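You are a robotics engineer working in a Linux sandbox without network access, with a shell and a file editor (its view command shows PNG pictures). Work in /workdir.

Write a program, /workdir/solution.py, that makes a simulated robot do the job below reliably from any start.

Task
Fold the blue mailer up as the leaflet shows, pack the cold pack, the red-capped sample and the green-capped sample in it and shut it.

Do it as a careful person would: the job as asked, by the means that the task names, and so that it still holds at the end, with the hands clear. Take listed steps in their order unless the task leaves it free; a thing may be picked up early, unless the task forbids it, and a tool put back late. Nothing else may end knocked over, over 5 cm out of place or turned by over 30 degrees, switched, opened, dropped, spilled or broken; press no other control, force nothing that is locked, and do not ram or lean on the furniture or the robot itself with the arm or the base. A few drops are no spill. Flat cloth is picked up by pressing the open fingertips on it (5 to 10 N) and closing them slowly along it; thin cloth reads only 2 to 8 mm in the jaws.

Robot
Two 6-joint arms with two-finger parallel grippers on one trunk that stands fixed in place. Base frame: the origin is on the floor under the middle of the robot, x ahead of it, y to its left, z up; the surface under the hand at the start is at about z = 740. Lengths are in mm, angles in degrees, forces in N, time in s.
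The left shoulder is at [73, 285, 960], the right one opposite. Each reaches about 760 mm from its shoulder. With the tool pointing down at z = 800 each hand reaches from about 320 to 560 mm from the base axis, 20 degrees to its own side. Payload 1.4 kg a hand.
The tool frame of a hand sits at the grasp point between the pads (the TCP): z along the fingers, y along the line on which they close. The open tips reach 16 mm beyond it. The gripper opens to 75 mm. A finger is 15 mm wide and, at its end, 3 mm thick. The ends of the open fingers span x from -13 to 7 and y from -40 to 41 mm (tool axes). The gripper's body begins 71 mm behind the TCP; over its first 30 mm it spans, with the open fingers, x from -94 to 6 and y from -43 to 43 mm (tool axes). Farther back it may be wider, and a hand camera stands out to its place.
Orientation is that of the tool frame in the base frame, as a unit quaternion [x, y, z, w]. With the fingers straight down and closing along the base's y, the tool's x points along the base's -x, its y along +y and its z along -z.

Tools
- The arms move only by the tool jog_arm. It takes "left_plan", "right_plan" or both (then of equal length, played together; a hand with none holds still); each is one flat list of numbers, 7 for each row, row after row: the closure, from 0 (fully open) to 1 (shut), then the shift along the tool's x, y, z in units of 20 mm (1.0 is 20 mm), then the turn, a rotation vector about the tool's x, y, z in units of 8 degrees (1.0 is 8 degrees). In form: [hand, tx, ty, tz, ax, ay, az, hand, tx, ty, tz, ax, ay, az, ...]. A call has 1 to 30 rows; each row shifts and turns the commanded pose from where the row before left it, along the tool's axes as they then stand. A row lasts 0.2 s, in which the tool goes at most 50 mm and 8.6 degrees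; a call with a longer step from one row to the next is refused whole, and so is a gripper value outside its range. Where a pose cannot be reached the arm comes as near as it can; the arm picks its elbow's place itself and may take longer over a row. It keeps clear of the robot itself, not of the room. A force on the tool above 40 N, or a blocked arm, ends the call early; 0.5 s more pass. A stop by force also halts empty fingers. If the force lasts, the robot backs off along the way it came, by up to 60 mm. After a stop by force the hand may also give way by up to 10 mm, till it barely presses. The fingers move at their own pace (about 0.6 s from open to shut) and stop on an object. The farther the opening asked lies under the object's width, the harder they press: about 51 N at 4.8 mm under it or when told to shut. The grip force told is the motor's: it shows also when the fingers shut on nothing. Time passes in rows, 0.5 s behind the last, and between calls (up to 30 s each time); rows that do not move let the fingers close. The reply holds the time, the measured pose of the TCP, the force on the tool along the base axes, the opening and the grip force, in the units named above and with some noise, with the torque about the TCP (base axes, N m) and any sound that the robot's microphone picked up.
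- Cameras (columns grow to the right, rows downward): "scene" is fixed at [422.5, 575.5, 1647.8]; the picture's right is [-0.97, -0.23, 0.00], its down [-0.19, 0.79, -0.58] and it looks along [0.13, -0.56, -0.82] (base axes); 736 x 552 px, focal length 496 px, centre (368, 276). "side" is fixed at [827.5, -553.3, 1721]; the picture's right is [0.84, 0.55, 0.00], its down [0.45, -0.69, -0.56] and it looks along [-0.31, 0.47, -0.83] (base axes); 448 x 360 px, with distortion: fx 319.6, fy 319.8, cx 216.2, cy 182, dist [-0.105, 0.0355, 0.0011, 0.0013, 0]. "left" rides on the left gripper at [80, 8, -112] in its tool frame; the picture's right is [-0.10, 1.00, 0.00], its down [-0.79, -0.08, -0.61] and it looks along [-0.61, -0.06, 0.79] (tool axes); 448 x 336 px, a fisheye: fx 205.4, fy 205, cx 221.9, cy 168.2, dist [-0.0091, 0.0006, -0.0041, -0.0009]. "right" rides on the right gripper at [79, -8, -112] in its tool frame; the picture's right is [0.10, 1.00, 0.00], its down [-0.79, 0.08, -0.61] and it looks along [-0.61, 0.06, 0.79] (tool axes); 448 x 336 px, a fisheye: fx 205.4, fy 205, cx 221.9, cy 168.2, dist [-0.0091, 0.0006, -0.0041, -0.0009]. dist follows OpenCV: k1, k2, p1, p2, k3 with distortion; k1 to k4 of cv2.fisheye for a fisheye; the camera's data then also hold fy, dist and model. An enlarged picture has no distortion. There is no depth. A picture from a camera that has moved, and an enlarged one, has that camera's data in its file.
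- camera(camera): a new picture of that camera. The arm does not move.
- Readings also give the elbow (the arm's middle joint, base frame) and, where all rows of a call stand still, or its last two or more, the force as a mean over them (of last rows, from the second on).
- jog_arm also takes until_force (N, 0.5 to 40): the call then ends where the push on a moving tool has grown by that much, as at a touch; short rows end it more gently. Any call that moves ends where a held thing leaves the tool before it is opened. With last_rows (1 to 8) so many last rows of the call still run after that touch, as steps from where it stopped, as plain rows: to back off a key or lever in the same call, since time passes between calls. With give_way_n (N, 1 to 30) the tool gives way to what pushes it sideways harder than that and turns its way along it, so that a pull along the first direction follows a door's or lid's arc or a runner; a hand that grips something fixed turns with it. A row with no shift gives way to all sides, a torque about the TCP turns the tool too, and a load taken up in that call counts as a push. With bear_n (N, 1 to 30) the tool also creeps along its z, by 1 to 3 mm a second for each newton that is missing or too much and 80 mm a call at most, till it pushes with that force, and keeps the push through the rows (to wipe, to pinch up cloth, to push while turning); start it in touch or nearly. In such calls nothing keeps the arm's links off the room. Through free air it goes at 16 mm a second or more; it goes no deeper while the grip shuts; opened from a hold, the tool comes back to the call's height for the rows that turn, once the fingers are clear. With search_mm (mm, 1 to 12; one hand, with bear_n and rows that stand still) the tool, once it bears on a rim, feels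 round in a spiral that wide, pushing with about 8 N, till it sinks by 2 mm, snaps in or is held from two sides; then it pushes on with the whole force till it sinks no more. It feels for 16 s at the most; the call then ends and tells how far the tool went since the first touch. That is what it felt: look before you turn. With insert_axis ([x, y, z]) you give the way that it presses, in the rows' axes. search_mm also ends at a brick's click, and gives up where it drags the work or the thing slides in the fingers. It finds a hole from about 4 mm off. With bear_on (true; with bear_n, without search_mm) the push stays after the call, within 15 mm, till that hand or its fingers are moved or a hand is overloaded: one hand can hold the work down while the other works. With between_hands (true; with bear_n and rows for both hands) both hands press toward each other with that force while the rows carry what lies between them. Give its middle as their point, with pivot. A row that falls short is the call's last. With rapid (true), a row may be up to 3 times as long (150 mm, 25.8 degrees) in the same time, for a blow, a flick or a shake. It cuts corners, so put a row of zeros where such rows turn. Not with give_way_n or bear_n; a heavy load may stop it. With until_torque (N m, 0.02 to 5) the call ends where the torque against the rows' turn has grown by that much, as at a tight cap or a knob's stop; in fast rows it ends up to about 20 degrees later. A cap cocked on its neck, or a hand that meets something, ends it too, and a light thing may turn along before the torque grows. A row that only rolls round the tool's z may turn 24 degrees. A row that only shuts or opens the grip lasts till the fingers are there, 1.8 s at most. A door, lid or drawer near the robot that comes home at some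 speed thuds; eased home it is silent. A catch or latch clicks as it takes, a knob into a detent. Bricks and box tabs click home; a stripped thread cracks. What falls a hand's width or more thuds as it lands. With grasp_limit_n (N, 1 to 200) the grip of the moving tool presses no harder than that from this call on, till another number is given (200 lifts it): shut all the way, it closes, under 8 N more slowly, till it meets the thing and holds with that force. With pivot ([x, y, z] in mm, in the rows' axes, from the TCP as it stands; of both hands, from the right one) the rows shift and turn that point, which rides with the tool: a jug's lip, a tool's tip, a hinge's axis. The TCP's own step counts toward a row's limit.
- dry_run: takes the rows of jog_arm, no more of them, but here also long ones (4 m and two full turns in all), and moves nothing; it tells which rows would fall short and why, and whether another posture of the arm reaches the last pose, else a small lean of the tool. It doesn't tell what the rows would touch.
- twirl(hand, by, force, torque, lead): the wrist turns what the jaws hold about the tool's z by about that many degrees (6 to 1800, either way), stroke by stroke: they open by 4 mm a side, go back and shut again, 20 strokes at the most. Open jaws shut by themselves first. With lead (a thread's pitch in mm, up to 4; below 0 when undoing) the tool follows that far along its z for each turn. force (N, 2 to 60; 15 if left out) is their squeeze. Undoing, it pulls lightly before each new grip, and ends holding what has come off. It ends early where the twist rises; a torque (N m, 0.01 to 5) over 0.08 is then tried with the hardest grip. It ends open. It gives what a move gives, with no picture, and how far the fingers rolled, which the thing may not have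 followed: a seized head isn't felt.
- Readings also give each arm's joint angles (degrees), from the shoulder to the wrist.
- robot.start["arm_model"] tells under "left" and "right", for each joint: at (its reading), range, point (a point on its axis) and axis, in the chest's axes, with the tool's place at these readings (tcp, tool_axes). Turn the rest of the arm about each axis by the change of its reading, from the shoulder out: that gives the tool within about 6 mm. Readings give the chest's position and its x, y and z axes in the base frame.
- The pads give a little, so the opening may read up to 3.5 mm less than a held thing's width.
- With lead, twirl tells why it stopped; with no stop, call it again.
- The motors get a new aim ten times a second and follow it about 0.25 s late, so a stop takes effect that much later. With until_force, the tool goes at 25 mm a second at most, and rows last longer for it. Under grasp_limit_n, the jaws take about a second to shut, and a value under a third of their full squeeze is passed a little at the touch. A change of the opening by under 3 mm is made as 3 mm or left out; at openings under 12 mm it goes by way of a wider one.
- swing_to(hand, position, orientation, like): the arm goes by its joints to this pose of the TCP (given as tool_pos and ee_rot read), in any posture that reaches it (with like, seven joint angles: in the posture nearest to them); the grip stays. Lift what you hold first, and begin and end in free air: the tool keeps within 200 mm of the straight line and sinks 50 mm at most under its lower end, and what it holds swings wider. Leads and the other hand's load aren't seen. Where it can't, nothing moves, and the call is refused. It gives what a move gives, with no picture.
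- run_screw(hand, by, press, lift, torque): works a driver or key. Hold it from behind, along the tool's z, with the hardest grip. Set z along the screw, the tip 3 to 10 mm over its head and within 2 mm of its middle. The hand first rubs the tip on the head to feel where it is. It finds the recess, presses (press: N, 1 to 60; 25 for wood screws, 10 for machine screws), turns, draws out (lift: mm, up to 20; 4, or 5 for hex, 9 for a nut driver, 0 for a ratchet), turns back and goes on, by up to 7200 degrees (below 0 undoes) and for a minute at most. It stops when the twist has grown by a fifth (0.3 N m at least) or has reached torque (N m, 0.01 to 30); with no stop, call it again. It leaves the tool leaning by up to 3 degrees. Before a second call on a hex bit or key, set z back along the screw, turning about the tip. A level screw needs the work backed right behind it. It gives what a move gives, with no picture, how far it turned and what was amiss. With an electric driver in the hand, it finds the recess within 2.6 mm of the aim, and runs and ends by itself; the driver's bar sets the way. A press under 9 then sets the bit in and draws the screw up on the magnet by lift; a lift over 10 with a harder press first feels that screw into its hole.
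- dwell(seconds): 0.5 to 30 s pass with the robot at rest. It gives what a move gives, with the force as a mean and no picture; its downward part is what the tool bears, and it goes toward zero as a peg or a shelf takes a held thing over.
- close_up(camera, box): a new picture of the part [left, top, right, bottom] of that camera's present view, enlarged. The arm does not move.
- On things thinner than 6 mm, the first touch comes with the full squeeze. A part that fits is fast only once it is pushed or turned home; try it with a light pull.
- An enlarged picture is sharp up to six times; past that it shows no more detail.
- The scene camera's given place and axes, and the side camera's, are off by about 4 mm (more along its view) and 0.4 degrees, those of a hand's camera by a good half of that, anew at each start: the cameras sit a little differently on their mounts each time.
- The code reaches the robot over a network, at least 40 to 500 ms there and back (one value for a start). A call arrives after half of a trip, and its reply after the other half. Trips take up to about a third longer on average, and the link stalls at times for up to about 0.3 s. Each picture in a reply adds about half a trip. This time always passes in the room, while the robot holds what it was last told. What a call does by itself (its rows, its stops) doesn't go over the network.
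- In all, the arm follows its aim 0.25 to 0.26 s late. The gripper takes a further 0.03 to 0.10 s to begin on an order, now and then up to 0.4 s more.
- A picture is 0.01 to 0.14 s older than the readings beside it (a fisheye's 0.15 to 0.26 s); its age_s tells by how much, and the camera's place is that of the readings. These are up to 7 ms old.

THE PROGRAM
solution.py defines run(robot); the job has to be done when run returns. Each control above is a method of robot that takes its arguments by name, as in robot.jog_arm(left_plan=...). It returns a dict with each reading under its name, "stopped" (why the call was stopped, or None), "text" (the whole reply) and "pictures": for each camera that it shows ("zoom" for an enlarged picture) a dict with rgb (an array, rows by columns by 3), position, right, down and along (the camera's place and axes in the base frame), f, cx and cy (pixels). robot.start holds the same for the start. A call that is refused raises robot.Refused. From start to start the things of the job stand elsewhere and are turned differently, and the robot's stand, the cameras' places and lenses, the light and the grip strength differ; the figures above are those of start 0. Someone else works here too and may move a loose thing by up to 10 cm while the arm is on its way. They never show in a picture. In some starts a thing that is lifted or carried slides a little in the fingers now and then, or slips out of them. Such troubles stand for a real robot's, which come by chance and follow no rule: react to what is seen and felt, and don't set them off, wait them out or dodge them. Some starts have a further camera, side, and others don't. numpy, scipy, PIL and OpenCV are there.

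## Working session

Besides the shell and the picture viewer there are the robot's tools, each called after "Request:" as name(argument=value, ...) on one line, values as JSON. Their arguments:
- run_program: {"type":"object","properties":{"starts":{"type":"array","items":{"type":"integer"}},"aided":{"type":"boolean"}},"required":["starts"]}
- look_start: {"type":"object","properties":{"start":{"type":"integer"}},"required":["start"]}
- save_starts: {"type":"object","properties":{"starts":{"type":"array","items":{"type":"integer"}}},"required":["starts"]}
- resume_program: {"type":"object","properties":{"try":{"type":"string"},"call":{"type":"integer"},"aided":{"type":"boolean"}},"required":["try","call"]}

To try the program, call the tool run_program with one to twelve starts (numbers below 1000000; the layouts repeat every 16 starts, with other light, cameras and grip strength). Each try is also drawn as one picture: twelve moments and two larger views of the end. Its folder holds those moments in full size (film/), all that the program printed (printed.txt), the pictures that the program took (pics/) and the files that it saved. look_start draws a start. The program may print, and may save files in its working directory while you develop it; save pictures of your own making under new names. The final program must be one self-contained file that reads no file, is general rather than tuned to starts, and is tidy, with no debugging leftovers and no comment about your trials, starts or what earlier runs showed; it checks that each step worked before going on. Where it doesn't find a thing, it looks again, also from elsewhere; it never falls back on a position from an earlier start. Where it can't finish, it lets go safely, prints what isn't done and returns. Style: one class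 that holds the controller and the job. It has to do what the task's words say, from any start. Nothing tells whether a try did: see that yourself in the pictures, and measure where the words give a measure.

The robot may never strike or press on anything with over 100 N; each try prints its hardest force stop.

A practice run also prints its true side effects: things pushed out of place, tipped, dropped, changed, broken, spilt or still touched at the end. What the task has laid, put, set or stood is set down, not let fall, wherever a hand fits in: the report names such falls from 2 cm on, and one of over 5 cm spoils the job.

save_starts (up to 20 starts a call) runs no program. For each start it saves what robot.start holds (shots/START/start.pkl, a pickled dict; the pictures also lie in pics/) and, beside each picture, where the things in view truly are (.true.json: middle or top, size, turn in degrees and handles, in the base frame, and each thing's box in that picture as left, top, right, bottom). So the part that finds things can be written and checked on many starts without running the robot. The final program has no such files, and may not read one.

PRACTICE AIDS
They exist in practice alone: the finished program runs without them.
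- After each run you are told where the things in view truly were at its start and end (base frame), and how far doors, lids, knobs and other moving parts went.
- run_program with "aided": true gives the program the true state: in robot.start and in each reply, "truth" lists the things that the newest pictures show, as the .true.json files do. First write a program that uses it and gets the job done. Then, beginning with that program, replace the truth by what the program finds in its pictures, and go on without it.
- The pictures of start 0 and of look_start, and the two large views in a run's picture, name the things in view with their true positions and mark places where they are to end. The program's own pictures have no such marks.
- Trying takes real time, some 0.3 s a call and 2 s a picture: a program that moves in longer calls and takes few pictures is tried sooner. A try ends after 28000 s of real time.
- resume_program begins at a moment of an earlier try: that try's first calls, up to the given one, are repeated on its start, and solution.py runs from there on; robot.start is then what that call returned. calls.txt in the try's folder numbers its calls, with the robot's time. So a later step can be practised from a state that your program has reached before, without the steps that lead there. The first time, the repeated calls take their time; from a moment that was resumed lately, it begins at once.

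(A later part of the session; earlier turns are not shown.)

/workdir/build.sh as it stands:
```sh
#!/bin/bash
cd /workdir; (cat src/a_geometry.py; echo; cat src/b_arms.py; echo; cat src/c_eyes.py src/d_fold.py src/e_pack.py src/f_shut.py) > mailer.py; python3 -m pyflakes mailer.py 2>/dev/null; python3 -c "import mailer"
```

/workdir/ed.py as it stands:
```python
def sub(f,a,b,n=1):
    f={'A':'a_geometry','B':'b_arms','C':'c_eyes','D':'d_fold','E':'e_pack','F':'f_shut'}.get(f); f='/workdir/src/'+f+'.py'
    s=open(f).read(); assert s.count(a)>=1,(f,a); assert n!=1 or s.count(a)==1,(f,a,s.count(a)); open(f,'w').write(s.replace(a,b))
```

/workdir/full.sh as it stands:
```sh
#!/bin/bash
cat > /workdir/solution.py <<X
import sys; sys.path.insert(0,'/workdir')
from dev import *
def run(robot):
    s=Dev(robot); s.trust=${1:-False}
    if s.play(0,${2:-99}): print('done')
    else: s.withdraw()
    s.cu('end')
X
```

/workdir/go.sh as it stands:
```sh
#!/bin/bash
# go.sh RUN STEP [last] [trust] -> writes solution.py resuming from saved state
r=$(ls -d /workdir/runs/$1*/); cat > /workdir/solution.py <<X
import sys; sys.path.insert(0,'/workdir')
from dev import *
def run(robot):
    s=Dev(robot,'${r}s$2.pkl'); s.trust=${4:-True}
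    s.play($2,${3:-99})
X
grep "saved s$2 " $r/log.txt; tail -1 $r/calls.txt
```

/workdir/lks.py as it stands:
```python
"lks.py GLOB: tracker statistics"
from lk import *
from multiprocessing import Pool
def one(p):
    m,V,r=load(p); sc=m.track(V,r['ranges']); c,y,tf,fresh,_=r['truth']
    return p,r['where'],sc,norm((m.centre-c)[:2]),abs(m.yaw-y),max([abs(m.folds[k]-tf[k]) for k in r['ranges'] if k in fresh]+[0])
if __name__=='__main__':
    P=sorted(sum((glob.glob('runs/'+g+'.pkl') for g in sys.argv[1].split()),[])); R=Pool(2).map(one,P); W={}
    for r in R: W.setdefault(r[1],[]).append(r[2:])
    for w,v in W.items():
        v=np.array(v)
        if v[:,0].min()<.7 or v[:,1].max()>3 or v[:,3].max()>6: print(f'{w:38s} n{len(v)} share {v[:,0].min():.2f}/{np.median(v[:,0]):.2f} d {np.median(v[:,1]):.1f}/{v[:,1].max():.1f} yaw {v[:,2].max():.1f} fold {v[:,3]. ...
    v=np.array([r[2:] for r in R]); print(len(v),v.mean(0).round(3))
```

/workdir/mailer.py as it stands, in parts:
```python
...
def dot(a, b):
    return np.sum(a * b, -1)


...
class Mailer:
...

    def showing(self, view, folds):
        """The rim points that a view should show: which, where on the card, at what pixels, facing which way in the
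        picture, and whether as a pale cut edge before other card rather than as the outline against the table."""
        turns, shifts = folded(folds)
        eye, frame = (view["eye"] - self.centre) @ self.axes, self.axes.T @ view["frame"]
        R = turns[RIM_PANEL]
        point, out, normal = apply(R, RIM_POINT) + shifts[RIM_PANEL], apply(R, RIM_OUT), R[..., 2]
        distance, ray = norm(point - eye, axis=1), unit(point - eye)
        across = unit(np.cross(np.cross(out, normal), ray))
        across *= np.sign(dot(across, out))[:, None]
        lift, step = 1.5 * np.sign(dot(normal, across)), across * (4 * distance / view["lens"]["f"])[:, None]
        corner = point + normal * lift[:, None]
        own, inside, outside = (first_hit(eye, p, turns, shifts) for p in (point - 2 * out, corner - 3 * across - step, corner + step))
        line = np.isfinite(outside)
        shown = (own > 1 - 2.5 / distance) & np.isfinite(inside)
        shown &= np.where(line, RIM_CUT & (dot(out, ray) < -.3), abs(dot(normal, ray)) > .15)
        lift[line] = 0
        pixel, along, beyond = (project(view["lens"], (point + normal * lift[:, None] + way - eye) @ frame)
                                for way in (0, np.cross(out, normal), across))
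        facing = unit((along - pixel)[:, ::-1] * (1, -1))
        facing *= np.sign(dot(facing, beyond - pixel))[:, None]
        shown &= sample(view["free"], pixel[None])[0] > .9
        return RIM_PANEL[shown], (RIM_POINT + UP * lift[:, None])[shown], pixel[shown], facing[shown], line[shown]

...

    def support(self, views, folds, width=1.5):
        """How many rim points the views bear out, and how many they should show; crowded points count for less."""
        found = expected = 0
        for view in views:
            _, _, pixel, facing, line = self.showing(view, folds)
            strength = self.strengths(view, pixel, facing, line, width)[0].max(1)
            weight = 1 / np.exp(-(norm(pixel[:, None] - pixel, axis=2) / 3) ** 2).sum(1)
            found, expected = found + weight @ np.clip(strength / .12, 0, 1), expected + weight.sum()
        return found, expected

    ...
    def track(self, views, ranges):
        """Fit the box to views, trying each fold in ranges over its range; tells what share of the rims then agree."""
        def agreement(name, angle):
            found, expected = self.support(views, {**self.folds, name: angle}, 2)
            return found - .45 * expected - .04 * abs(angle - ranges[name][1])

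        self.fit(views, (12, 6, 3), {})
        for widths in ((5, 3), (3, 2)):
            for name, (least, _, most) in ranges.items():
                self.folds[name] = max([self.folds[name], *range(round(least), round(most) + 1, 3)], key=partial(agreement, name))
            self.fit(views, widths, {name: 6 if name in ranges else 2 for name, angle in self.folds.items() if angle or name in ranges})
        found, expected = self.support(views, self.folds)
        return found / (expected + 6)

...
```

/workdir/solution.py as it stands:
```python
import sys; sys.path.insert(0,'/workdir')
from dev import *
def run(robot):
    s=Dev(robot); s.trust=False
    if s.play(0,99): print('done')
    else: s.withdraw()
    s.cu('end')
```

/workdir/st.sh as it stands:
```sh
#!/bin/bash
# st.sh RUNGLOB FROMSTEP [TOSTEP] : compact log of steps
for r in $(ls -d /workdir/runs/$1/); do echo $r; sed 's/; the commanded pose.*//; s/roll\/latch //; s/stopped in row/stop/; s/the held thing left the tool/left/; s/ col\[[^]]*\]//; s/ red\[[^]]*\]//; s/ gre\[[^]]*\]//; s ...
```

```bash
cd /workdir; G='089_*/look* 092_*/look*'; time python3 lks.py "$G"; cat > p1.py <<'X'
from ed import sub
sub('C','def showing(self, view, folds):','def showing(self, view, folds, slant=0):')
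sub('C','abs(dot(normal, ray)) > .15)','abs(dot(normal, ray)) >= slant)')
sub('C','def support(self, views, folds, width=1.5):','def support(self, views, folds, width=1.5, slant=0):')
sub('C','_, _, pixel, facing, line = self.showing(view, folds)','_, _, pixel, facing, line = self.showing(view, folds, slant)')
sub('C','''        found, expected = self.support(views, self.folds)
''','''        found, expected = self.support(views, self.folds, slant=.15)
''')
X
python3 p1.py; ./build.sh; python3 lks.py "$G"
```

```text
raise_front/push/push_front            n7 share 0.83/0.85 d 1.3/1.9 yaw 0.3 fold 16
fold_ears/fold_front_ear/push          n14 share 0.81/0.85 d 1.2/2.6 yaw 0.3 fold 14
raise_sides/raise_side/lift            n14 share 0.67/0.84 d 2.5/4.3 yaw 0.4 fold 6
raise_sides/nudge/push_front           n7 share 0.78/0.84 d 2.7/3.6 yaw 0.4 fold 2
roll_sides                             n14 share 0.81/0.87 d 1.4/3.5 yaw 0.5 fold 1
fold_wings                             n11 share 0.44/0.79 d 1.6/2.7 yaw 1.1 fold 30
crease_lid                             n8 share 0.71/0.82 d 1.2/3.8 yaw 0.3 fold 14
crease_tuck/push                       n2 share 0.36/0.61 d 16.1/31.5 yaw 17.8 fold 6
take_back_ear/take/approach            n12 share 0.76/0.86 d 0.8/3.0 yaw 0.8 fold 0
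crease_lid/take/approach               n3 share 0.11/0.41 d 1.7/19.3 yaw 14.2 fold 0
275 [0.8 1.4 0.3 1. ]
raise_sides/raise_side/lift            n14 share 0.63/0.81 d 1.8/4.6 yaw 0.4 fold 16
raise_sides/nudge/push_front           n7 share 0.74/0.82 d 2.0/3.3 yaw 0.5 fold 3
roll_sides                             n14 share 0.81/0.89 d 1.4/3.4 yaw 0.4 fold 1
fold_wings                             n11 share 0.42/0.80 d 1.8/3.3 yaw 1.1 fold 30
crease_lid                             n8 share 0.70/0.80 d 3.0/4.5 yaw 0.5 fold 3
crease_tuck/push                       n2 share 0.38/0.62 d 15.9/31.1 yaw 18.2 fold 2
take_back_ear/take/approach            n12 share 0.72/0.87 d 1.1/3.1 yaw 0.8 fold 0
fold_wings/take/approach               n4 share 0.69/0.74 d 1.1/1.3 yaw 0.4 fold 0
crease_lid/take/approach               n3 share 0.12/0.41 d 1.7/20.8 yaw 15.9 fold 0
275 [0.8 1.4 0.3 0.9]
real	1m10.062s
user	2m13.879s
sys	0m1.260s
```

```bash
cd /workdir; G='089_*/look* 092_*/look*'; python3 lk.py '089_*/look* 092_*/look*' | grep raise_side/lift; sed -i 's/def showing(self, view, folds, slant=0)/def showing(self, view, folds, slant=.07)/; s/width=1.5, slant=0)/width=1.5, slant=.07)/' mailer.py; python3 lks.py "$G"; ./build.sh
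```

```text
089 209 raise_sides/raise_side/lift 0.88 d[-0.1 -1.1] -0.4 
089 241 raise_sides/raise_side/lift 0.77 d[0.7 1.7] -0.1 li 14/10?
089 210 raise_sides/raise_side/lift 0.90 d[-0.0 1.9] -0.1 rt 0/5 ri 11/6
089 242 raise_sides/raise_side/lift 0.69 d[1.4 -2.8] 0.1 lbe 91/82 lo 36/43 li 23/8 rt 0/5 ri 13/6?
089 208 raise_sides/raise_side/lift 0.86 d[0.3 -1.7] 0.2 lt 0/5 li 16/11
089 240 raise_sides/raise_side/lift 0.74 d[0.7 0.9] -0.1 lt 0/5 li 17/11 rbe 90/82 rt 0/5? ri 14/7
092 209 raise_sides/raise_side/lift 0.86 d[-1.0 1.8] -0.1 
092 241 raise_sides/raise_side/lift 0.77 d[0.6 -2.2] -0.1 
092 205 raise_sides/raise_side/lift 0.87 d[-0.6 -0.9] -0.1 
092 237 raise_sides/raise_side/lift 0.66 d[0.8 0.8] -0.2 rbe 91/83 ro 36/42 ri 24/8
092 206 raise_sides/raise_side/lift 0.83 d[-0.0 4.6] -0.2 
092 238 raise_sides/raise_side/lift 0.63 d[0.8 -2.5] 0.1 lbe 89/83 li 17/9
092 224 raise_sides/raise_side/lift 0.90 d[-0.1 -0.6] 0.1 
092 256 raise_sides/raise_side/lift 0.80 d[-0.1 1.2] 0.3 rbe 89/82
fold_ears/fold_front_ear/push          n14 share 0.81/0.85 d 1.3/2.6 yaw 0.2 fold 14
raise_sides/raise_side/lift            n14 share 0.63/0.84 d 1.8/3.3 yaw 0.4 fold 8
roll_sides                             n14 share 0.80/0.87 d 1.6/3.5 yaw 0.4 fold 1
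fold_wings                             n11 share 0.44/0.79 d 1.7/2.4 yaw 1.1 fold 30
crease_lid                             n8 share 0.72/0.81 d 2.8/4.7 yaw 0.4 fold 2
crease_tuck/push                       n2 share 0.37/0.59 d 17.0/32.9 yaw 18.8 fold 2
crease_lid/take/approach               n3 share 0.12/0.41 d 1.7/20.8 yaw 15.9 fold 0
275 [0.8 1.4 0.3 0.8]
```

```bash
cd /workdir; ./go.sh 092_start1 8 99 False
```

```text
815 saved s8 403
439 880.6 s close_up
```

Request:
resume_program(try="092_start1", call=403, aided=true)

```text
start 1: the program ran to its end; ended at 977 s after 70 calls; force stops 1, the hardest at 40 N; side effects: none; picture: runs/093_start1/film.png
truly, at the start (base frame, mm): blue mailer middle [337.0, 86.0, 741.0], turned -97.0 degrees; cold pack middle [350.0, 490.0, 748.0], turned 12.0 degrees; blue mailer inside top [341.0, 85.0, 743.0], turned -97.0 degrees; red-capped sample middle [312.0, -253.0, 748.0], turned -87.0 degrees; green-capped sample middle [413.0, -283.0, 748.0], turned 36.0 degrees; blue mailer right front ear middle [226.0, -24.0, 741.0], turned to -0.0 degrees (shut 90.0, open 0.0); blue mailer left front ear middle [255.0, 219.0, 741.0], turned to -0.0 degrees (shut 90.0, open 0.0); blue mailer right outer wall middle [321.0, -48.0, 741.0], turned to 0.0 degrees (shut 90.0, open 0.0); blue mailer right wall top middle [316.0, -88.0, 741.0], turned to 0.0 degrees (shut 90.0, open 0.0); blue mailer left outer wall middle [353.0, 220.0, 741.0], turned to 0.0 degrees (shut 90.0, open 0.0); blue mailer front wall middle [240.0, 97.0, 741.0], turned to 0.0 degrees (shut 90.0, open 0.0); blue mailer right inner wall middle [311.0, -127.0, 741.0], turned to 0.0 degrees (shut 90.0, open 0.0); blue mailer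 left wall top middle [357.0, 259.0, 741.0], turned to 0.0 degrees (shut 90.0, open 0.0); blue mailer left inner wall middle [362.0, 298.0, 741.0], turned to 0.0 degrees (shut 90.0, open 0.0); blue mailer left back ear middle [447.0, 196.0, 741.0], turned to 0.0 degrees (shut 90.0, open 0.0); blue mailer right back ear middle [418.0, -47.0, 741.0], turned to 0.0 degrees (shut 90.0, open 0.0)
truly, at the end (base frame, mm): blue mailer middle [436.0, -41.0, 741.0], turned -93.0 degrees; cold pack middle [442.0, 15.0, 751.0], turned -7.0 degrees; blue mailer inside top [440.0, -41.0, 743.0], turned -93.0 degrees; red-capped sample middle [433.0, -101.0, 751.0], turned 179.0 degrees; green-capped sample middle [434.0, -45.0, 751.0], turned -3.0 degrees; blue mailer left wall top middle [441.0, 54.0, 814.0], turned to 94.8 degrees (shut 90.0, open 0.0); blue mailer right wall top middle [430.0, -136.0, 815.0], turned to 86.4 degrees (shut 90.0, open 0.0); blue mailer left outer wall middle [441.0, 58.0, 778.0], turned to 89.7 degrees (shut 90.0, open 0.0); blue mailer right outer wall middle [430.0, -139.0, 778.0], turned to 89.6 degrees (shut 90.0, open 0.0); blue mailer left front ear middle [407.0, 56.0, 777.0], turned to 89.6 degrees (shut 90.0, open 0.0); blue mailer left inner wall middle [441.0, 51.0, 778.0], turned to 85.3 degrees (shut 90.0, open 0.0); blue mailer left lid wing middle [442.0, 47.0, 785.0], turned to 88.5 degrees (shut 90.0, open 0.0); blue mailer left back ear middle [475.0, 52.0, 776.0], turned to 89.6 degrees (shut 90.0, open 0.0); blue mailer right inner wall middle [430.0, -132.0, 779.0], turned to 93.3 degrees (shut 90.0, open 0.0); blue mailer right front ear middle [396.0, -134.0, 777.0], turned to 89.6 degrees (shut 90.0, open 0.0); blue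 mailer right lid wing middle [432.0, -128.0, 785.0], turned to 88.9 degrees (shut 90.0, open 0.0)
truly, parts that move: blue mailer right front ear turns from 90 (shut) to 0 (open) degrees: -0 at the start, -20.4 to 162 on the way, 89.6 at the end; blue mailer left front ear turns from 90 (shut) to 0 (open) degrees: -0 at the start, -23.3 to 160.9 on the way, 89.6 at the end; blue mailer right outer wall turns from 90 (shut) to 0 (open) degrees: 0 at the start, 0 to 90.4 on the way, 89.6 at the end; blue mailer right wall top turns from 90 (shut) to 0 (open) degrees: 0 at the start, -1.1 to 89.8 on the way, 86.4 at the end; blue mailer left outer wall turns from 90 (shut) to 0 (open) degrees: 0 at the start, 0 to 90.3 on the way, 89.7 at the end; blue mailer front wall turns from 90 (shut) to 0 (open) degrees: 0 at the start, 0 to 144 on the way, 89.3 at the end; blue mailer right inner wall turns from 90 (shut) to 0 (open) degrees: 0 at the start, -0.7 to 135.7 on the way, 93.3 at the end; blue mailer left wall top turns from 90 (shut) to 0 (open) degrees: 0 at the start, -1.9 to 99.4 on the way, 94.8 at the end
```

```bash
cd /workdir; ./st.sh '093_start1' 8 | cut -c1-170
```

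```text
/workdir/runs/093_start1/
815 ==== 8 fold the wings
820 approach/travel l[64 166 185] e[1 0 1] g36
824 approach/travel r[63 -161 189] e[-0 -0 1] g36
824 LOOK fold_wings/take/approach [0.76] d[0.6 -1.6] 0.2 lt 84/92
826 fold_wings/take l[61 135 149] e[-2 -1 -1] g36 r[61 -137 152] e[-2 -1 2] g36
829 take/pinch l[63 135 149] e[0 -1 -2] g2 r[62 -136 148] e[-1 -0 -2] g2
830 wait 0.6 [2.4 2.2]
834 fold_wings l[63 136 149] e[-1 0 -1] g2 r[63 -136 149] e[-1 -0 -2] g2 box[441 -39 742 -3 0]
834 LOOK fold_wings [0.85] d[3.9 -1.8] 0.7 lt 83/92
841 fold_wings l[13 85 150] e[-3 1 -1] g2 r[16 -85 149] e[0 -1 -3] g2 lw=92 rw=95 box[443 -41 742 -1 0]
844 fold_wings l[-25 81 99] e[-2 -1 -1] g2 F[0 0 -1] r[-25 -83 97] e[-2 -1 -3] g2 F[0 0 -1] lw=95 rw=97 box[443 -43 742 -2 0]
844 LOOK fold_wings [0.76] d[-0.3 2.2] -0.9 lid 40/-1? lt 83/92
844 saved s9 417
844 ==== 9 crease the lid
845 crease_lid l[-25 83 99] e[-2 -1 -2] g2 F[0 0 -3] lw=92
846 crease_lid/leave_wing r[-27 -89 96] e[-4 -2 -5] g2 rw=90 box[441 -42 742 -3 0]
848 leave_wing/let_go r[-66 -87 114] e[0 0 1] g14 lid=39
850 crease_lid/leave_wing r[-67 -168 129] e[0 -1 1] g14
856 approach/travel r[-77 -73 237] e[-0 -1 4] g38 B=91
856 LOOK crease_lid/take/approach [0.70 0.55 0.56 0.07] d[-0.0 -1.4] 0.5 lt 83/92
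860 crease_lid/take r[-49 -60 198] e[-1 -2 -2] g38 F=90
862 take/pinch r[-46 -60 199] e[2 -2 -2] g2
863 wait 0.6 [2.4 2.2]
864 crease_lid r[-47 -59 198] e[3 -1 -0] g2 F[0 0 -3] tuck=2
865 crease_lid/leave_wing l[-23 89 99] e[-0 2 -1] g2 box[440 -40 741 -4 0]
867 leave_wing/let_go l[-70 91 101] e[-2 4 -5] g14 lw=88
869 crease_lid/leave_wing l[-67 166 120] e[1 -0 -1] g14
872 LOOK crease_lid [0.79] d[2.4 -2.2] 0.3 lid 41/40 lt 83/92
876 crease_lid r[-98 -60 126] e[-2 -2 -5] g2 F[0 0 -3] lid=71 tuck=-3
876 LOOK crease_lid [0.62 0.62 0.63 0.62] d[1.4 -3.8] 0.1 lid 70/71 rfe 82/90
882 press/travel l[45 115 98] e[1 -0 1] g0
886 anchor/press l[42 94 74] e[-2 2 -4] g0 F[0 0 -16]
889 crease_lid/bend r[-51 -55 185] e[1 3 3] g3 F[0 0 7] l[41 95 74] e[-3 3 -4] g0 F[0 0 -16] lid=33 tuck=45 lt=95 li=85 rw=87 box[439 -41 744 -3 1]
895 wait 5 [0.0 2.9]
896 crease_lid/bend r[-70 -59 173] e[-1 -1 -1] g2 F[0 0 -1] l[40 93 74] e[-4 1 -4] g0 F[0 0 -16] lid=44 tuck=24 box[437 -41 741 -4 0]
899 bend/let_go r[-109 -73 192] e[0 -1 3] g40
905 LOOK crease_lid/bend [0.87] d[1.4 -0.3] -0.3 lid 45/44 tuck 25/24 lt 83/95 li 92/85
905 saved s10 446
905 ==== 10 fold the tuck flap
912 push/travel r[-119 62 180] e[-1 -2 1] g0
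913 crease_tuck/push r[-102 62 171] e[-2 -2 2] g0
919 crease_tuck/push r[-58 62 82] e[1 -2 1] g0 F[3 -0 -1] l[40 90 73] e[-6 1 -5] g0 F[-3 0 -16] B=88 lid=47 tuck=108
922 wait 3 [0.0 0.0]
926 crease_tuck/push r[-110 63 141] e[-0 -1 1] g0 l[42 91 74] e[-4 1 -5] g0 F[0 0 -16] tuck=62
930 LOOK crease_tuck/push [0.83] d[-0.1 -0.3] -0.0 lid 47/46 tuck 61/62 lt 83/95 li 92/85
930 saved s11 454
930 ==== 11 shut the lid
935 steer/travel r[-42 49 201] e[-1 -1 -1] g75
937 shut/steer r[-31 48 171] e[-1 -2 -1] g75
938 shut/steer r[-29 47 158] e[-3 -3 -4] g75 F[1 0 -1] l[44 91 74] e[-4 2 -5] g0 F[-0 -0 -16] tuck=68
940 shut/steer r[-22 46 145] e[-1 -4 -4] g75 F[2 0 -3] l[43 90 74] e[-5 1 -5] g0 F[-2 -0 -16] tuck=86
942 shut/steer r[-14 46 140] e[1 -4 -5] g75 F[4 0 -2] l[42 90 73] e[-6 1 -5] g0 F[-3 0 -16] tuck=100
943 shut/steer r[-9 45 141] e[8 -5 2] g59 F[5 -0 -2] l[41 90 72] e[-7 1 -6] g0 F[-4 -0 -16] lid=42 tuck=114
945 shut/steer r[-11 45 141] e[14 -5 7] g39 F[5 -0 -2] l[41 90 73] e[-6 1 -6] g0 F[-4 -0 -16] lid=41 tuck=120
946 shut/steer r[-24 45 128] e[6 -5 2] g39 F[4 -0 -3] l[41 89 74] e[-7 -0 -5] g0 F[-3 0 -16] lid=51 tuck=115
948 shut/steer r[-30 44 115] e[5 -6 0] g39 F[4 0 -3] l[42 89 74] e[-6 -0 -5] g0 F[-3 -0 -16] lid=59
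950 shut/steer r[-35 44 102] e[5 -6 2] g39 F[4 0 -3] l[41 89 74] e[-6 -0 -5] g0 F[-3 -0 -16] lid=66 tuck=113
954 shut/steer r[-72 43 81] e[-5 -7 -7] g73 F[-1 -0 -4] l[44 92 74] e[-4 2 -5] g0 F[1 0 -16] B=91 lid=80 tuck=98 rw=89
957 shut/steer l[46 114 92] e[-2 -0 -6] g0
962 shut_lid/shut r[-76 38 61] e[-7 -12 -7] g73 F[-0 -0 -12] lid=91 tuck=88
970 wait 8 [0.0 72.8]
973 shut/lift_off r[-69 48 110] e[0 -2 1] g72
976 LOOK shut_lid/shut [0.67 0.68 0.68 0.68] d[0.3 -0.3] 0.0 lid 89/92? tuck 88/88? lt 83/95 li 92/85 rfe 81/90
976 saved s12 473
```

```bash
cd /workdir; ./full.sh
```

```text
(no output)
```

Request:
run_program(starts=[7,8,9,11], aided=true)

```text
start 7: the program ran to its end; ended at 1016 s after 486 calls; force stops 0; side effects: none; picture: runs/094_start7/film.png
truly, at the start (base frame, mm): blue mailer middle [435.0, 43.0, 741.0], turned -95.0 degrees; cold pack middle [458.0, 461.0, 748.0], turned 115.0 degrees; blue mailer inside top [439.0, 42.0, 743.0], turned -95.0 degrees; red-capped sample middle [387.0, -273.0, 748.0], turned 33.0 degrees; green-capped sample middle [514.0, -320.0, 748.0], turned -168.0 degrees; blue mailer right front ear middle [328.0, -72.0, 741.0], turned to -0.0 degrees (shut 90.0, open 0.0); blue mailer right outer wall middle [423.0, -92.0, 741.0], turned to 0.0 degrees (shut 90.0, open 0.0); blue mailer right wall top middle [420.0, -131.0, 741.0], turned to 0.0 degrees (shut 90.0, open 0.0); blue mailer front wall middle [337.0, 51.0, 741.0], turned to 0.0 degrees (shut 90.0, open 0.0); blue mailer right inner wall middle [417.0, -171.0, 741.0], turned to 0.0 degrees (shut 90.0, open 0.0); blue mailer right back ear middle [521.0, -87.0, 741.0], turned to 0.0 degrees (shut 90.0, open 0.0); blue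 mailer left front ear middle [348.0, 173.0, 741.0], turned to -0.0 degrees (shut 90.0, open 0.0); blue mailer left inner wall middle [452.0, 256.0, 741.0], turned to 0.0 degrees (shut 90.0, open 0.0); blue mailer back wall middle [532.0, 35.0, 741.0], turned to -0.0 degrees (shut 90.0, open 0.0); blue mailer left wall top middle [449.0, 217.0, 741.0], turned to 0.0 degrees (shut 90.0, open 0.0); blue mailer left outer wall middle [446.0, 177.0, 741.0], turned to 0.0 degrees (shut 90.0, open 0.0)
truly, at the end (base frame, mm): blue mailer middle [447.0, -11.0, 741.0], turned -88.0 degrees; blue mailer inside top [451.0, -11.0, 743.0], turned -88.0 degrees; red-capped sample middle [451.0, -72.0, 751.0], turned 3.0 degrees; green-capped sample middle [449.0, -15.0, 751.0], turned -178.0 degrees; blue mailer left wall top middle [444.0, 84.0, 814.0], turned to 94.8 degrees (shut 90.0, open 0.0); blue mailer right wall top middle [450.0, -106.0, 815.0], turned to 86.4 degrees (shut 90.0, open 0.0); blue mailer left outer wall middle [444.0, 88.0, 778.0], turned to 89.7 degrees (shut 90.0, open 0.0); blue mailer right outer wall middle [450.0, -109.0, 778.0], turned to 89.7 degrees (shut 90.0, open 0.0); blue mailer left front ear middle [410.0, 83.0, 777.0], turned to 89.6 degrees (shut 90.0, open 0.0); blue mailer left inner wall middle [444.0, 81.0, 778.0], turned to 85.5 degrees (shut 90.0, open 0.0); blue mailer right front ear middle [416.0, -107.0, 777.0], turned to 89.6 degrees (shut 90.0, open 0.0); blue mailer left lid wing middle [446.0, 77.0, 785.0], turned to 88.3 degrees (shut 90.0, open 0.0); blue mailer right inner wall middle [450.0, -102.0, 779.0], turned to 93.7 degrees (shut 90.0, open 0.0); blue mailer left back ear middle [478.0, 85.0, 776.0], turned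 to 89.6 degrees (shut 90.0, open 0.0); blue mailer right lid wing middle [451.0, -98.0, 785.0], turned to 88.5 degrees (shut 90.0, open 0.0); blue mailer right back ear middle [483.0, -105.0, 776.0], turned to 89.6 degrees (shut 90.0, open 0.0)
truly, parts that move: blue mailer right front ear turns from 90 (shut) to 0 (open) degrees: -0 at the start, -27.7 to 157.2 on the way, 89.6 at the end; blue mailer right outer wall turns from 90 (shut) to 0 (open) degrees: 0 at the start, 0 to 90.4 on the way, 89.7 at the end; blue mailer right wall top turns from 90 (shut) to 0 (open) degrees: 0 at the start, -1 to 90.5 on the way, 86.4 at the end; blue mailer front wall turns from 90 (shut) to 0 (open) degrees: 0 at the start, 0 to 146.5 on the way, 89.3 at the end; blue mailer right inner wall turns from 90 (shut) to 0 (open) degrees: 0 at the start, -0.8 to 136.6 on the way, 93.7 at the end; blue mailer right back ear turns from 90 (shut) to 0 (open) degrees: 0 at the start, 0 to 153.8 on the way, 89.6 at the end; blue mailer left front ear turns from 90 (shut) to 0 (open) degrees: -0 at the start, -28.3 to 154.3 on the way, 89.6 at the end; blue mailer left inner wall turns from 90 (shut) to 0 (open) degrees: 0 at the start, -3.1 to 109.5 on the way, 85.5 at the end
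done

start 8: the program ran to its end; ended at 952 s after 385 calls; force stops 0; side effects: none; picture: runs/094_start8/film.png
truly, at the start (base frame, mm): blue mailer middle [389.0, 47.0, 741.0], turned -93.0 degrees; cold pack middle [427.0, 469.0, 748.0], turned -106.0 degrees; blue mailer inside top [393.0, 46.0, 743.0], turned -93.0 degrees; red-capped sample middle [330.0, -353.0, 748.0], turned -138.0 degrees; green-capped sample middle [455.0, -287.0, 748.0], turned 129.0 degrees; blue mailer left front ear middle [299.0, 174.0, 741.0], turned to -0.0 degrees (shut 90.0, open 0.0); blue mailer right inner wall middle [377.0, -167.0, 741.0], turned to 0.0 degrees (shut 90.0, open 0.0); blue mailer right wall top middle [379.0, -128.0, 741.0], turned to 0.0 degrees (shut 90.0, open 0.0); blue mailer right front ear middle [286.0, -71.0, 741.0], turned to -0.0 degrees (shut 90.0, open 0.0); blue mailer left outer wall middle [396.0, 181.0, 741.0], turned to 0.0 degrees (shut 90.0, open 0.0); blue mailer front wall middle [291.0, 52.0, 741.0], turned to 0.0 degrees (shut 90.0, open 0.0); blue mailer right outer wall middle [381.0, -88.0, 741.0], turned to 0.0 degrees (shut 90.0, open 0.0); blue mailer left wall top middle [398.0, 221.0, 741.0], turned to 0.0 degrees (shut 90.0, open 0.0); blue mailer left inner wall middle [400.0, 260.0, 741.0], turned to 0.0 degrees (shut 90.0, open 0.0); blue mailer left back ear middle [492.0, 164.0, 741.0], turned to 0.0 degrees (shut 90.0, open 0.0); blue mailer right back ear middle [479.0, -81.0, 741.0], turned to 0.0 degrees (shut 90.0, open 0.0)
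truly, at the end (base frame, mm): blue mailer middle [424.0, 74.0, 741.0], turned -94.0 degrees; cold pack middle [430.0, 126.0, 751.0], turned 174.0 degrees; blue mailer inside top [428.0, 73.0, 743.0], turned -94.0 degrees; red-capped sample middle [330.0, -353.0, 748.0], turned -138.0 degrees; green-capped sample middle [455.0, -287.0, 748.0], turned 129.0 degrees; blue mailer right lid wing middle [480.0, -45.0, 875.0], turned to 0.8 degrees (shut 90.0, open 0.0); blue mailer left lid wing middle [495.0, 184.0, 875.0], turned to 0.1 degrees (shut 90.0, open 0.0); blue mailer left wall top middle [431.0, 169.0, 814.0], turned to 91.1 degrees (shut 90.0, open 0.0); blue mailer right wall top middle [418.0, -21.0, 815.0], turned to 88.2 degrees (shut 90.0, open 0.0); blue mailer left outer wall middle [431.0, 172.0, 778.0], turned to 89.6 degrees (shut 90.0, open 0.0); blue mailer left front ear middle [396.0, 171.0, 777.0], turned to 89.5 degrees (shut 90.0, open 0.0); blue mailer right outer wall middle [418.0, -25.0, 778.0], turned to 89.6 degrees (shut 90.0, open 0.0); blue mailer left inner wall middle [430.0, 165.0, 778.0], turned to 88.4 degrees (shut 90.0, open 0.0); blue mailer right back ear middle [452.0, -24.0, 777.0], turned to 89.5 degrees (shut 90.0, open 0.0); blue mailer right inner wall middle [418.0, -18.0, 779.0], turned to 91.2 degrees (shut 90.0, open 0.0); blue mailer left back ear middle [465.0, 166.0, 777.0], turned to 89.5 degrees (shut 90.0, open 0.0)
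truly, parts that move: blue mailer left front ear turns from 90 (shut) to 0 (open) degrees: -0 at the start, -21.6 to 157 on the way, 89.5 at the end; blue mailer right inner wall turns from 90 (shut) to 0 (open) degrees: 0 at the start, 0 to 137.7 on the way, 91.2 at the end; blue mailer right wall top turns from 90 (shut) to 0 (open) degrees: 0 at the start, -2.5 to 90.9 on the way, 88.2 at the end; blue mailer right front ear turns from 90 (shut) to 0 (open) degrees: -0 at the start, -18.5 to 161.5 on the way, 89.5 at the end; blue mailer left outer wall turns from 90 (shut) to 0 (open) degrees: 0 at the start, 0 to 90.4 on the way, 89.6 at the end; blue mailer front wall turns from 90 (shut) to 0 (open) degrees: 0 at the start, 0 to 143.3 on the way, 89.1 at the end; blue mailer right outer wall turns from 90 (shut) to 0 (open) degrees: 0 at the start, 0 to 90.4 on the way, 89.6 at the end; blue mailer left wall top turns from 90 (shut) to 0 (open) degrees: 0 at the start, -1.7 to 92 on the way, 91.1 at the end
FAIL 7 the cold pack is not found

start 9: the program ran to its end; ended at 1089 s after 489 calls; force stops 0; side effects: none; picture: runs/094_start9/film.png
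truly, at the start (base frame, mm): blue mailer middle [387.0, 34.0, 741.0], turned -92.0 degrees; cold pack middle [383.0, 458.0, 748.0], turned -11.0 degrees; blue mailer inside top [391.0, 33.0, 743.0], turned -92.0 degrees; red-capped sample middle [359.0, -348.0, 748.0], turned 94.0 degrees; green-capped sample middle [499.0, -268.0, 748.0], turned -7.0 degrees; blue mailer right front ear middle [285.0, -85.0, 741.0], turned to -0.0 degrees (shut 90.0, open 0.0); blue mailer right wall top middle [379.0, -141.0, 741.0], turned to 0.0 degrees (shut 90.0, open 0.0); blue mailer right outer wall middle [381.0, -101.0, 741.0], turned to 0.0 degrees (shut 90.0, open 0.0); blue mailer right inner wall middle [377.0, -180.0, 741.0], turned to 0.0 degrees (shut 90.0, open 0.0); blue mailer front wall middle [289.0, 38.0, 741.0], turned to 0.0 degrees (shut 90.0, open 0.0); blue mailer left front ear middle [295.0, 160.0, 741.0], turned to -0.0 degrees (shut 90.0, open 0.0); blue mailer right back ear middle [478.0, -93.0, 741.0], turned to 0.0 degrees (shut 90.0, open 0.0); blue mailer left outer wall middle [393.0, 168.0, 741.0], turned to 0.0 degrees (shut 90.0, open 0.0); blue mailer left wall top middle [394.0, 208.0, 741.0], turned to 0.0 degrees (shut 90.0, open 0.0); blue mailer left inner wall middle [396.0, 248.0, 741.0], turned to 0.0 degrees (shut 90.0, open 0.0); blue mailer back wall middle [485.0, 29.0, 741.0], turned to -0.0 degrees (shut 90.0, open 0.0)
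truly, at the end (base frame, mm): blue mailer middle [448.0, -39.0, 741.0], turned -92.0 degrees; cold pack middle [454.0, 17.0, 751.0], turned -4.0 degrees; blue mailer inside top [452.0, -39.0, 743.0], turned -92.0 degrees; green-capped sample middle [446.0, -44.0, 751.0], turned -3.0 degrees; blue mailer right wall top middle [445.0, -134.0, 815.0], turned to 87.0 degrees (shut 90.0, open 0.0); blue mailer left wall top middle [450.0, 56.0, 814.0], turned to 94.8 degrees (shut 90.0, open 0.0); blue mailer left outer wall middle [451.0, 59.0, 778.0], turned to 89.7 degrees (shut 90.0, open 0.0); blue mailer right outer wall middle [445.0, -138.0, 778.0], turned to 89.6 degrees (shut 90.0, open 0.0); blue mailer left front ear middle [416.0, 57.0, 777.0], turned to 89.6 degrees (shut 90.0, open 0.0); blue mailer right front ear middle [411.0, -133.0, 777.0], turned to 89.6 degrees (shut 90.0, open 0.0); blue mailer left inner wall middle [450.0, 53.0, 778.0], turned to 85.4 degrees (shut 90.0, open 0.0); blue mailer right inner wall middle [445.0, -131.0, 779.0], turned to 92.8 degrees (shut 90.0, open 0.0); blue mailer left lid wing middle [452.0, 48.0, 785.0], turned to 88.4 degrees (shut 90.0, open 0.0); blue mailer right lid wing middle [447.0, -127.0, 785.0], turned to 88.8 degrees (shut 90.0, open 0.0); blue mailer right back ear middle [478.0, -135.0, 776.0], turned to 89.6 degrees (shut 90.0, open 0.0); blue mailer left back ear middle [484.0, 55.0, 776.0], turned to 89.6 degrees (shut 90.0, open 0.0)
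truly, parts that move: blue mailer right front ear turns from 90 (shut) to 0 (open) degrees: -0 at the start, -18.5 to 161 on the way, 89.6 at the end; blue mailer right wall top turns from 90 (shut) to 0 (open) degrees: 0 at the start, -0.3 to 90.1 on the way, 87 at the end; blue mailer right outer wall turns from 90 (shut) to 0 (open) degrees: 0 at the start, 0 to 90.4 on the way, 89.6 at the end; blue mailer right inner wall turns from 90 (shut) to 0 (open) degrees: 0 at the start, -1.2 to 135.8 on the way, 92.8 at the end; blue mailer front wall turns from 90 (shut) to 0 (open) degrees: 0 at the start, 0 to 143.3 on the way, 89.3 at the end; blue mailer left front ear turns from 90 (shut) to 0 (open) degrees: -0 at the start, -21.6 to 159 on the way, 89.6 at the end; blue mailer right back ear turns from 90 (shut) to 0 (open) degrees: 0 at the start, 0 to 158.3 on the way, 89.6 at the end; blue mailer left outer wall turns from 90 (shut) to 0 (open) degrees: 0 at the start, 0 to 90.3 on the way, 89.7 at the end
done

start 11: the program ran to its end; ended at 1236 s after 472 calls; force stops 0; side effects: none; picture: runs/094_start11/film.png
truly, at the start (base frame, mm): blue mailer middle [389.0, -4.0, 741.0], turned -93.0 degrees; cold pack middle [373.0, 462.0, 748.0], turned 162.0 degrees; blue mailer inside top [393.0, -4.0, 743.0], turned -93.0 degrees; red-capped sample middle [359.0, -371.0, 748.0], turned 47.0 degrees; green-capped sample middle [477.0, -298.0, 748.0], turned 70.0 degrees; blue mailer right front ear middle [285.0, -120.0, 741.0], turned to -0.0 degrees (shut 90.0, open 0.0); blue mailer left front ear middle [300.0, 125.0, 741.0], turned to -0.0 degrees (shut 90.0, open 0.0); blue mailer right wall top middle [379.0,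 -178.0, 741.0], turned to 0.0 degrees (shut 90.0, open 0.0); blue mailer right outer wall middle [381.0, -138.0, 741.0], turned to 0.0 degrees (shut 90.0, open 0.0); blue mailer front wall middle [292.0, 2.0, 741.0], turned to 0.0 degrees (shut 90.0, open 0.0); blue mailer right inner wall middle [376.0, -217.0, 741.0], turned to 0.0 degrees (shut 90.0, open 0.0); blue mailer left outer wall middle [397.0, 131.0, 741.0], turned to 0.0 degrees (shut 90.0, open 0.0); blue mailer left wall top middle [400.0, 171.0, 741.0], turned to 0.0 degrees (shut 90.0, open 0.0); blue mailer left inner wall middle [402.0, 210.0, 741.0], turned to 0.0 degrees (shut 90.0, open 0.0); blue mailer right back ear middle [478.0, -132.0, 741.0], turned to 0.0 degrees (shut 90.0, open 0.0); blue mailer left back ear middle [493.0, 113.0, 741.0], turned to 0.0 degrees (shut 90.0, open 0.0)
truly, at the end (base frame, mm): blue mailer middle [435.0, -23.0, 741.0], turned -90.0 degrees; cold pack middle [438.0, 33.0, 751.0], turned 178.0 degrees; red-capped sample middle [439.0, -79.0, 751.0], turned 1.0 degrees; green-capped sample middle [436.0, -24.0, 751.0], turned 1.0 degrees; blue mailer left wall top middle [435.0, 72.0, 814.0], turned to 94.8 degrees (shut 90.0, open 0.0); blue mailer right wall top middle [436.0, -118.0, 815.0], turned to 86.8 degrees (shut 90.0, open 0.0); blue mailer left outer wall middle [435.0, 76.0, 778.0], turned to 89.6 degrees (shut 90.0, open 0.0); blue mailer right outer wall middle [436.0, -121.0, 778.0], turned to 89.6 degrees (shut 90.0, open 0.0); blue mailer left front ear middle [401.0, 72.0, 777.0], turned to 89.6 degrees (shut 90.0, open 0.0); blue mailer left inner wall middle [435.0, 69.0, 778.0], turned to 84.6 degrees (shut 90.0, open 0.0); blue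 mailer left lid wing middle [437.0, 65.0, 785.0], turned to 89.2 degrees (shut 90.0, open 0.0); blue mailer right front ear middle [402.0, -118.0, 777.0], turned to 89.6 degrees (shut 90.0, open 0.0); blue mailer right inner wall middle [436.0, -114.0, 779.0], turned to 92.8 degrees (shut 90.0, open 0.0); blue mailer left back ear middle [468.0, 72.0, 776.0], turned to 89.6 degrees (shut 90.0, open 0.0); blue mailer right lid wing middle [437.0, -110.0, 785.0], turned to 89.1 degrees (shut 90.0, open 0.0); blue mailer right back ear middle [469.0, -118.0, 776.0], turned to 89.6 degrees (shut 90.0, open 0.0)
truly, parts that move: blue mailer right front ear turns from 90 (shut) to 0 (open) degrees: -0 at the start, -19.7 to 161.4 on the way, 89.6 at the end; blue mailer left front ear turns from 90 (shut) to 0 (open) degrees: -0 at the start, -22.6 to 159.4 on the way, 89.6 at the end; blue mailer right wall top turns from 90 (shut) to 0 (open) degrees: 0 at the start, -0.4 to 90.1 on the way, 86.8 at the end; blue mailer right outer wall turns from 90 (shut) to 0 (open) degrees: 0 at the start, 0 to 90.4 on the way, 89.6 at the end; blue mailer front wall turns from 90 (shut) to 0 (open) degrees: 0 at the start, 0 to 143.7 on the way, 89.3 at the end; blue mailer right inner wall turns from 90 (shut) to 0 (open) degrees: 0 at the start, -1.7 to 135.9 on the way, 92.8 at the end; blue mailer left outer wall turns from 90 (shut) to 0 (open) degrees: 0 at the start, 0 to 90.3 on the way, 89.6 at the end; blue mailer left wall top turns from 90 (shut) to 0 (open) degrees: 0 at the start, 0 to 99.6 on the way, 94.8 at the end
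done
```

```bash
cd /workdir; ./st.sh '094_start8' 7 | cut -c1-170; for r in 7 9 11; do echo == $r; grep -E "MATCH|>>|====" runs/094_start$r/log.txt | cut -c1-130 | grep -v "heard: click"; done
```

```text
/workdir/runs/094_start8/
828 ==== 7 pack the three things
828 LOOK pack/stow [0.93] d[-0.9 -0.6] 0.0 
835 find/travel l[3 400 139] e[2 0 -1] g75
835 MATCH pick/find col 0.75 [411 466] 74 d[-3 2] 1
842 pick/travel l[-27 391 53] e[-0 0 -4] g75
842 MATCH stow/pick col 0.79 [413 466] 74 d[-1 2] 1
845 pick/travel l[-24 390 34] e[1 -1 -3] g75
847 stow/pick l[-23 391 6] e[2 -0 -1] g75
850 stow/pick l[-24 390 6] e[1 -0 -1] g52
851 wait 0.6 [51.7 29.7]
853 stow/pick l[-25 389 39] e[-1 -2 -4] g52
857 >> stop 9 (left hand): left
860 stow/put l[-6 165 46] e[-2 -0 -0] g0 r[26 -290 149] e[-1 -0 -1] g30
860 stow/put l[-6 165 46] e[-2 -0 -0] g0
860 LOOK pack/stow/put [0.92] d[-0.5 0.6] 0.1 
868 in_box/travel l[-13 101 121] e[2 1 1] g0
868 MATCH stow/in_box col 0.35 [334 71] 68 d[-79 -327] 15
868 LOOK pack/stow [0.91] d[-0.0 0.5] 0.2 
874 find/travel l[1 398 142] e[1 0 2] g75
874 MATCH pick/find col 0.60 [411 400] 52 d[-2 2] -1
878 pick/travel l[-26 324 56] e[-1 -0 -1] g75
878 MATCH stow/pick col 0.78 [413 400] 54 d[0 2] 1
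881 pick/travel l[-23 323 37] e[0 -1 -0] g72
883 stow/pick l[-22 324 9] e[1 -1 2] g72
886 stow/pick l[-22 324 7] e[1 -0 0] g52
887 wait 0.6 [51.7 29.7]
889 stow/pick l[-24 324 42] e[-1 -1 -1] g52
892 stow/put l[-9 166 44] e[-5 1 -2] g52
892 LOOK pack/stow/put [0.91] d[-0.9 0.6] 0.2 lt 86/91
896 stow/put l[-7 164 100] e[-3 -1 -2] g52
898 stow/put l[-7 35 101] e[-3 0 -1] g52
900 stow/put l[-6 35 36] e[-2 -0 -0] g52
902 stow/put l[-5 52 17] e[-1 -1 1] g52
904 stow/put l[-5 52 14] e[-1 -0 -1] g56
905 wait 0.5 [56.5 29.7]
907 stow/put l[-5 50 34] e[-1 1 -1] g57
908 stow/put l[-5 34 110] e[-1 -1 -0] g57
915 in_box/travel l[-15 98 122] e[0 -2 2] g0
915 MATCH stow/in_box col 0.67 [414 125] 172 d[3 4] -1
915 LOOK pack/stow [0.88] d[0.3 -0.5] 0.1 lt 84/91
921 find/travel l[7 333 141] e[2 -0 1] g75
921 MATCH pick/find col 0.05 [583 570] 40 d[172 449] 47
924 find/travel l[47 372 143] e[2 0 3] g75
924 MATCH pick/find col 0.01 [626 602] 42 d[215 480] 49
927 find/travel l[6 231 140] e[1 -1 -0] g75
927 MATCH pick/find col 0.27 [349 129] 118 d[-63 8] -55
931 find/travel l[182 332 145] e[7 -0 5] g75
931 MATCH pick/find col 0.00 [575 449] 90 d[163 328] -83
934 find/travel l[65 483 143] e[0 1 3] g75
934 MATCH pick/find col 0.21 [656 713] 88 d[244 592] -85
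938 find/travel l[-35 330 139] e[-0 -2 -1] g75
938 MATCH pick/find col 0.07 [543 572] 42 d[132 451] 49
938 FAIL 7 RuntimeError('the cold pack is not found') [('pack', 1258), ('until', 810), ('stow', 1251), ('pick', 1191), ('find', 1170)]
942 withdraw/let_go l[-34 330 168] e[1 -2 -2] g75
945 withdraw/let_go r[17 -308 172] e[-0 1 1] g42
== 7
0 ==== 0 find the mailer and the things
119 MATCH survey/find col 0.76 [467 453] 114 d[2 2] -0
123 MATCH survey/find red 0.79 [380 -284] 30 d[-3 -1] -2
124 MATCH survey/find gre 0.83 [506 -334] 192 d[-4 -2] 1
124 ==== 1 slide the blank into reach
145 ==== 2 raise the front wall
242 ==== 3 fold the ears
403 ==== 4 raise the side walls
527 ==== 5 raise the back wall
584 ==== 6 roll the inner walls
602 >> stopped in row 2 (right hand): the held thing left the tool; the commanded pose is now the measured one
605 >> stopped in row 1 (right hand): the held thing left the tool; the commanded pose is now the measured one
655 >> stopped in row 2 (left hand): the held thing left the tool; the commanded pose is now the measured one
725 ==== 7 pack the three things
730 MATCH pick/find col 0.74 [467 453] 114 d[2 2] -0
735 MATCH stow/pick col 0.75 [465 455] 114 d[-0 4] -0
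767 MATCH stow/in_box col 0.80 [425 126] -2 d[3 4] -1
776 MATCH pick/find red 0.81 [380 -284] 32 d[-3 -1] -0
779 MATCH stow/pick red 0.71 [382 -284] 32 d[-1 -1] -0
811 MATCH stow/in_box red 0.95 [414 12] -2 d[-0 0] -0
816 MATCH pick/find gre 0.86 [508 -332] 190 d[-2 0] -1
818 MATCH stow/pick gre 0.73 [508 -332] 192 d[-2 0] 1
850 MATCH stow/in_box gre 0.92 [417 62] 180 d[0 0] 1
854 ==== 8 fold the wings
883 ==== 9 crease the lid
943 ==== 10 fold the tuck flap
967 ==== 11 shut the lid
== 9
0 ==== 0 find the mailer and the things
132 MATCH survey/find col 0.73 [366 471] 170 d[-0 2] -1
136 MATCH survey/find red 0.79 [363 -337] 96 d[-3 0] 0
138 MATCH survey/find gre 0.67 [501 -255] 352 d[-3 -2] -3
138 ==== 1 slide the blank into reach
160 ==== 2 raise the front wall
264 ==== 3 fold the ears
436 ==== 4 raise the side walls
567 ==== 5 raise the back wall
624 ==== 6 roll the inner walls
641 >> stopped in row 2 (right hand): the held thing left the tool; the commanded pose is now the measured one
646 >> stopped in row 2 (right hand): the held thing left the tool; the commanded pose is now the measured one
730 >> stopped in row 2 (left hand): the held thing left the tool; the commanded pose is now the measured one
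731 >> stopped in row 1 (left hand): the held thing left the tool; the commanded pose is now the measured one
776 ==== 7 pack the three things
782 MATCH pick/find col 0.70 [364 471] 170 d[-2 2] -1
785 MATCH stow/pick col 0.71 [364 473] 170 d[-2 4] -1
818 MATCH stow/in_box col 0.72 [423 125] -4 d[3 4] -2
828 MATCH pick/find red 0.78 [363 -337] 96 d[-3 0] 0
834 MATCH stow/pick red 0.80 [365 -337] 96 d[-1 0] 0
870 MATCH stow/in_box red 0.95 [414 13] 178 d[-1 -0] -1
875 MATCH pick/find gre 0.83 [505 -255] -6 d[1 -2] -1
877 MATCH stow/pick gre 0.75 [505 -253] -4 d[1 0] 1
910 MATCH stow/in_box gre 0.93 [409 77] -4 d[-1 0] -3
914 ==== 8 fold the wings
946 ==== 9 crease the lid
1012 ==== 10 fold the tuck flap
1037 ==== 11 shut the lid
== 11
0 ==== 0 find the mailer and the things
151 MATCH survey/find col 0.83 [377 463] 162 d[-0 2] 0
156 MATCH survey/find red 0.82 [359 -374] 46 d[-2 -1] -1
158 MATCH survey/find gre 0.71 [477 -300] 72 d[-2 0] 2
158 ==== 1 slide the blank into reach
186 ==== 2 raise the front wall
301 ==== 3 fold the ears
501 ==== 4 raise the side walls
653 ==== 5 raise the back wall
720 ==== 6 roll the inner walls
740 >> stopped in row 2 (right hand): the held thing left the tool; the commanded pose is now the measured one
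744 >> stopped in row 1 (right hand): the held thing left the tool; the commanded pose is now the measured one
853 ==== 7 pack the three things
861 MATCH pick/find col 0.74 [373 461] 160 d[-4 0] -2
864 MATCH stow/pick col 0.73 [373 463] 160 d[-4 2] -2
904 MATCH stow/in_box col 0.75 [426 109] 172 d[3 4] -1
915 MATCH pick/find red 0.81 [359 -374] 46 d[-2 -1] -1
919 MATCH stow/pick red 0.68 [361 -374] 46 d[-0 -1] -1
962 MATCH stow/in_box red 0.95 [413 -3] -4 d[1 -0] 1
969 MATCH pick/find gre 0.85 [479 -300] 70 d[-0 0] 0
975 MATCH stow/pick gre 0.67 [479 -300] 70 d[-0 0] 0
1017 MATCH stow/in_box gre 0.87 [415 64] -2 d[2 1] 1
1022 ==== 8 fold the wings
1060 ==== 9 crease the lid
1140 ==== 10 fold the tuck flap
1168 ==== 11 shut the lid
```

```bash
cd /workdir; grep -h "in_box" runs/09[2-4]*/log.txt runs/089*/log.txt | grep MATCH | awk '{print $4,$5,$9,$10,$11}' | sort | tr '\n' ';'; cat mk.py; ls runs/094_start8/match*
```

```text
col 0.35 d[-79 -327] 15;col 0.61 d[7 2] 3;col 0.67 d[3 4] -1;col 0.68 d[1 -0] -1;col 0.69 d[3 -0] 1;col 0.72 d[2 3] 1;col 0.72 d[3 3] 2;col 0.72 d[3 4] -2;col 0.74 d[1 2] -0;col 0.75 d[3 4] -1;col 0.80 d[3 4] -1;col 0.83 d[2 3] -1;gre 0.26 d[-54 211] 132;gre 0.60 d[-2 -9] -11;gre 0.60 d[32 42] -93;gre 0.64 d[-3 -11] -17;gre 0.79 d[0 2] -0;gre 0.85 d[-1 -2] 1;gre 0.86 d[-0 -1] -1;gre 0.87 d[2 1] 1;gre 0.92 d[0 0] 1;gre 0.93 d[-1 0] -3;gre 0.93 d[1 1] -1;red 0.23 d[-0 355] -20;red 0.27 d[18 390] -88;red 0.72 d[1 0] 1;red 0.76 d[-1 0] 1;red 0.84 d[-1 2] 3;red 0.93 d[-1 -1] 1;red 0.94 d[-1 -0] -0;red 0.95 d[-0 -0] 1;red 0.95 d[-0 0] -0;red 0.95 d[-1 -0] -1;red 0.95 d[0 -1] 1;red 0.95 d[1 -0] 1;import pickle,glob,sys
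from mailer import *
def loadm(p):
    r=pickle.load(open(p,'rb')); v=r['view']; colour=cv2.GaussianBlur(v['lens']['rgb'].astype(np.float32),(0,0),.6); b=np.log((colour[...,2]+5)/(colour[...,0]+5))
    return {**v,'free':np.float32(v['free']),'colour':colour,'red':colour[...,0].copy(),'blue':np.clip((b-.12)/.25,0,1)},r
if __name__=='__main__':
    for d in sorted(sum((glob.glob('runs/'+g) for g in sys.argv[1].split()),[])):
        o=d[5:]+': '
        for p in sorted(glob.glob(d+'/match*')):
            v,r=loadm(p); n=r['args'][0]; sc,c,yaw=Mailer.match(v,*r['args'][:3],r['args'][2]<=70); k=180 if n==PACK else 360
            o+=f"{p[-7:-4]}{n[0]}{'B' if r['args'][2]<=70 else ''} {sc:.2f}"
            if r['truth']: tc,ty=r['truth']; o+=f"({norm((c-tc)[:2]):.0f},{abs((yaw-ty+k/2)%k-k/2):.0f})"
            o+='; '
        print(o)
runs/094_start8/match058.pkl
runs/094_start8/match060.pkl
runs/094_start8/match062.pkl
runs/094_start8/match328.pkl
runs/094_start8/match330.pkl
runs/094_start8/match341.pkl
runs/094_start8/match345.pkl
runs/094_start8/match347.pkl
runs/094_start8/match365.pkl
runs/094_start8/match369.pkl
runs/094_start8/match371.pkl
runs/094_start8/match373.pkl
runs/094_start8/match375.pkl
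runs/094_start8/match377.pkl
runs/094_start8/match379.pkl
```

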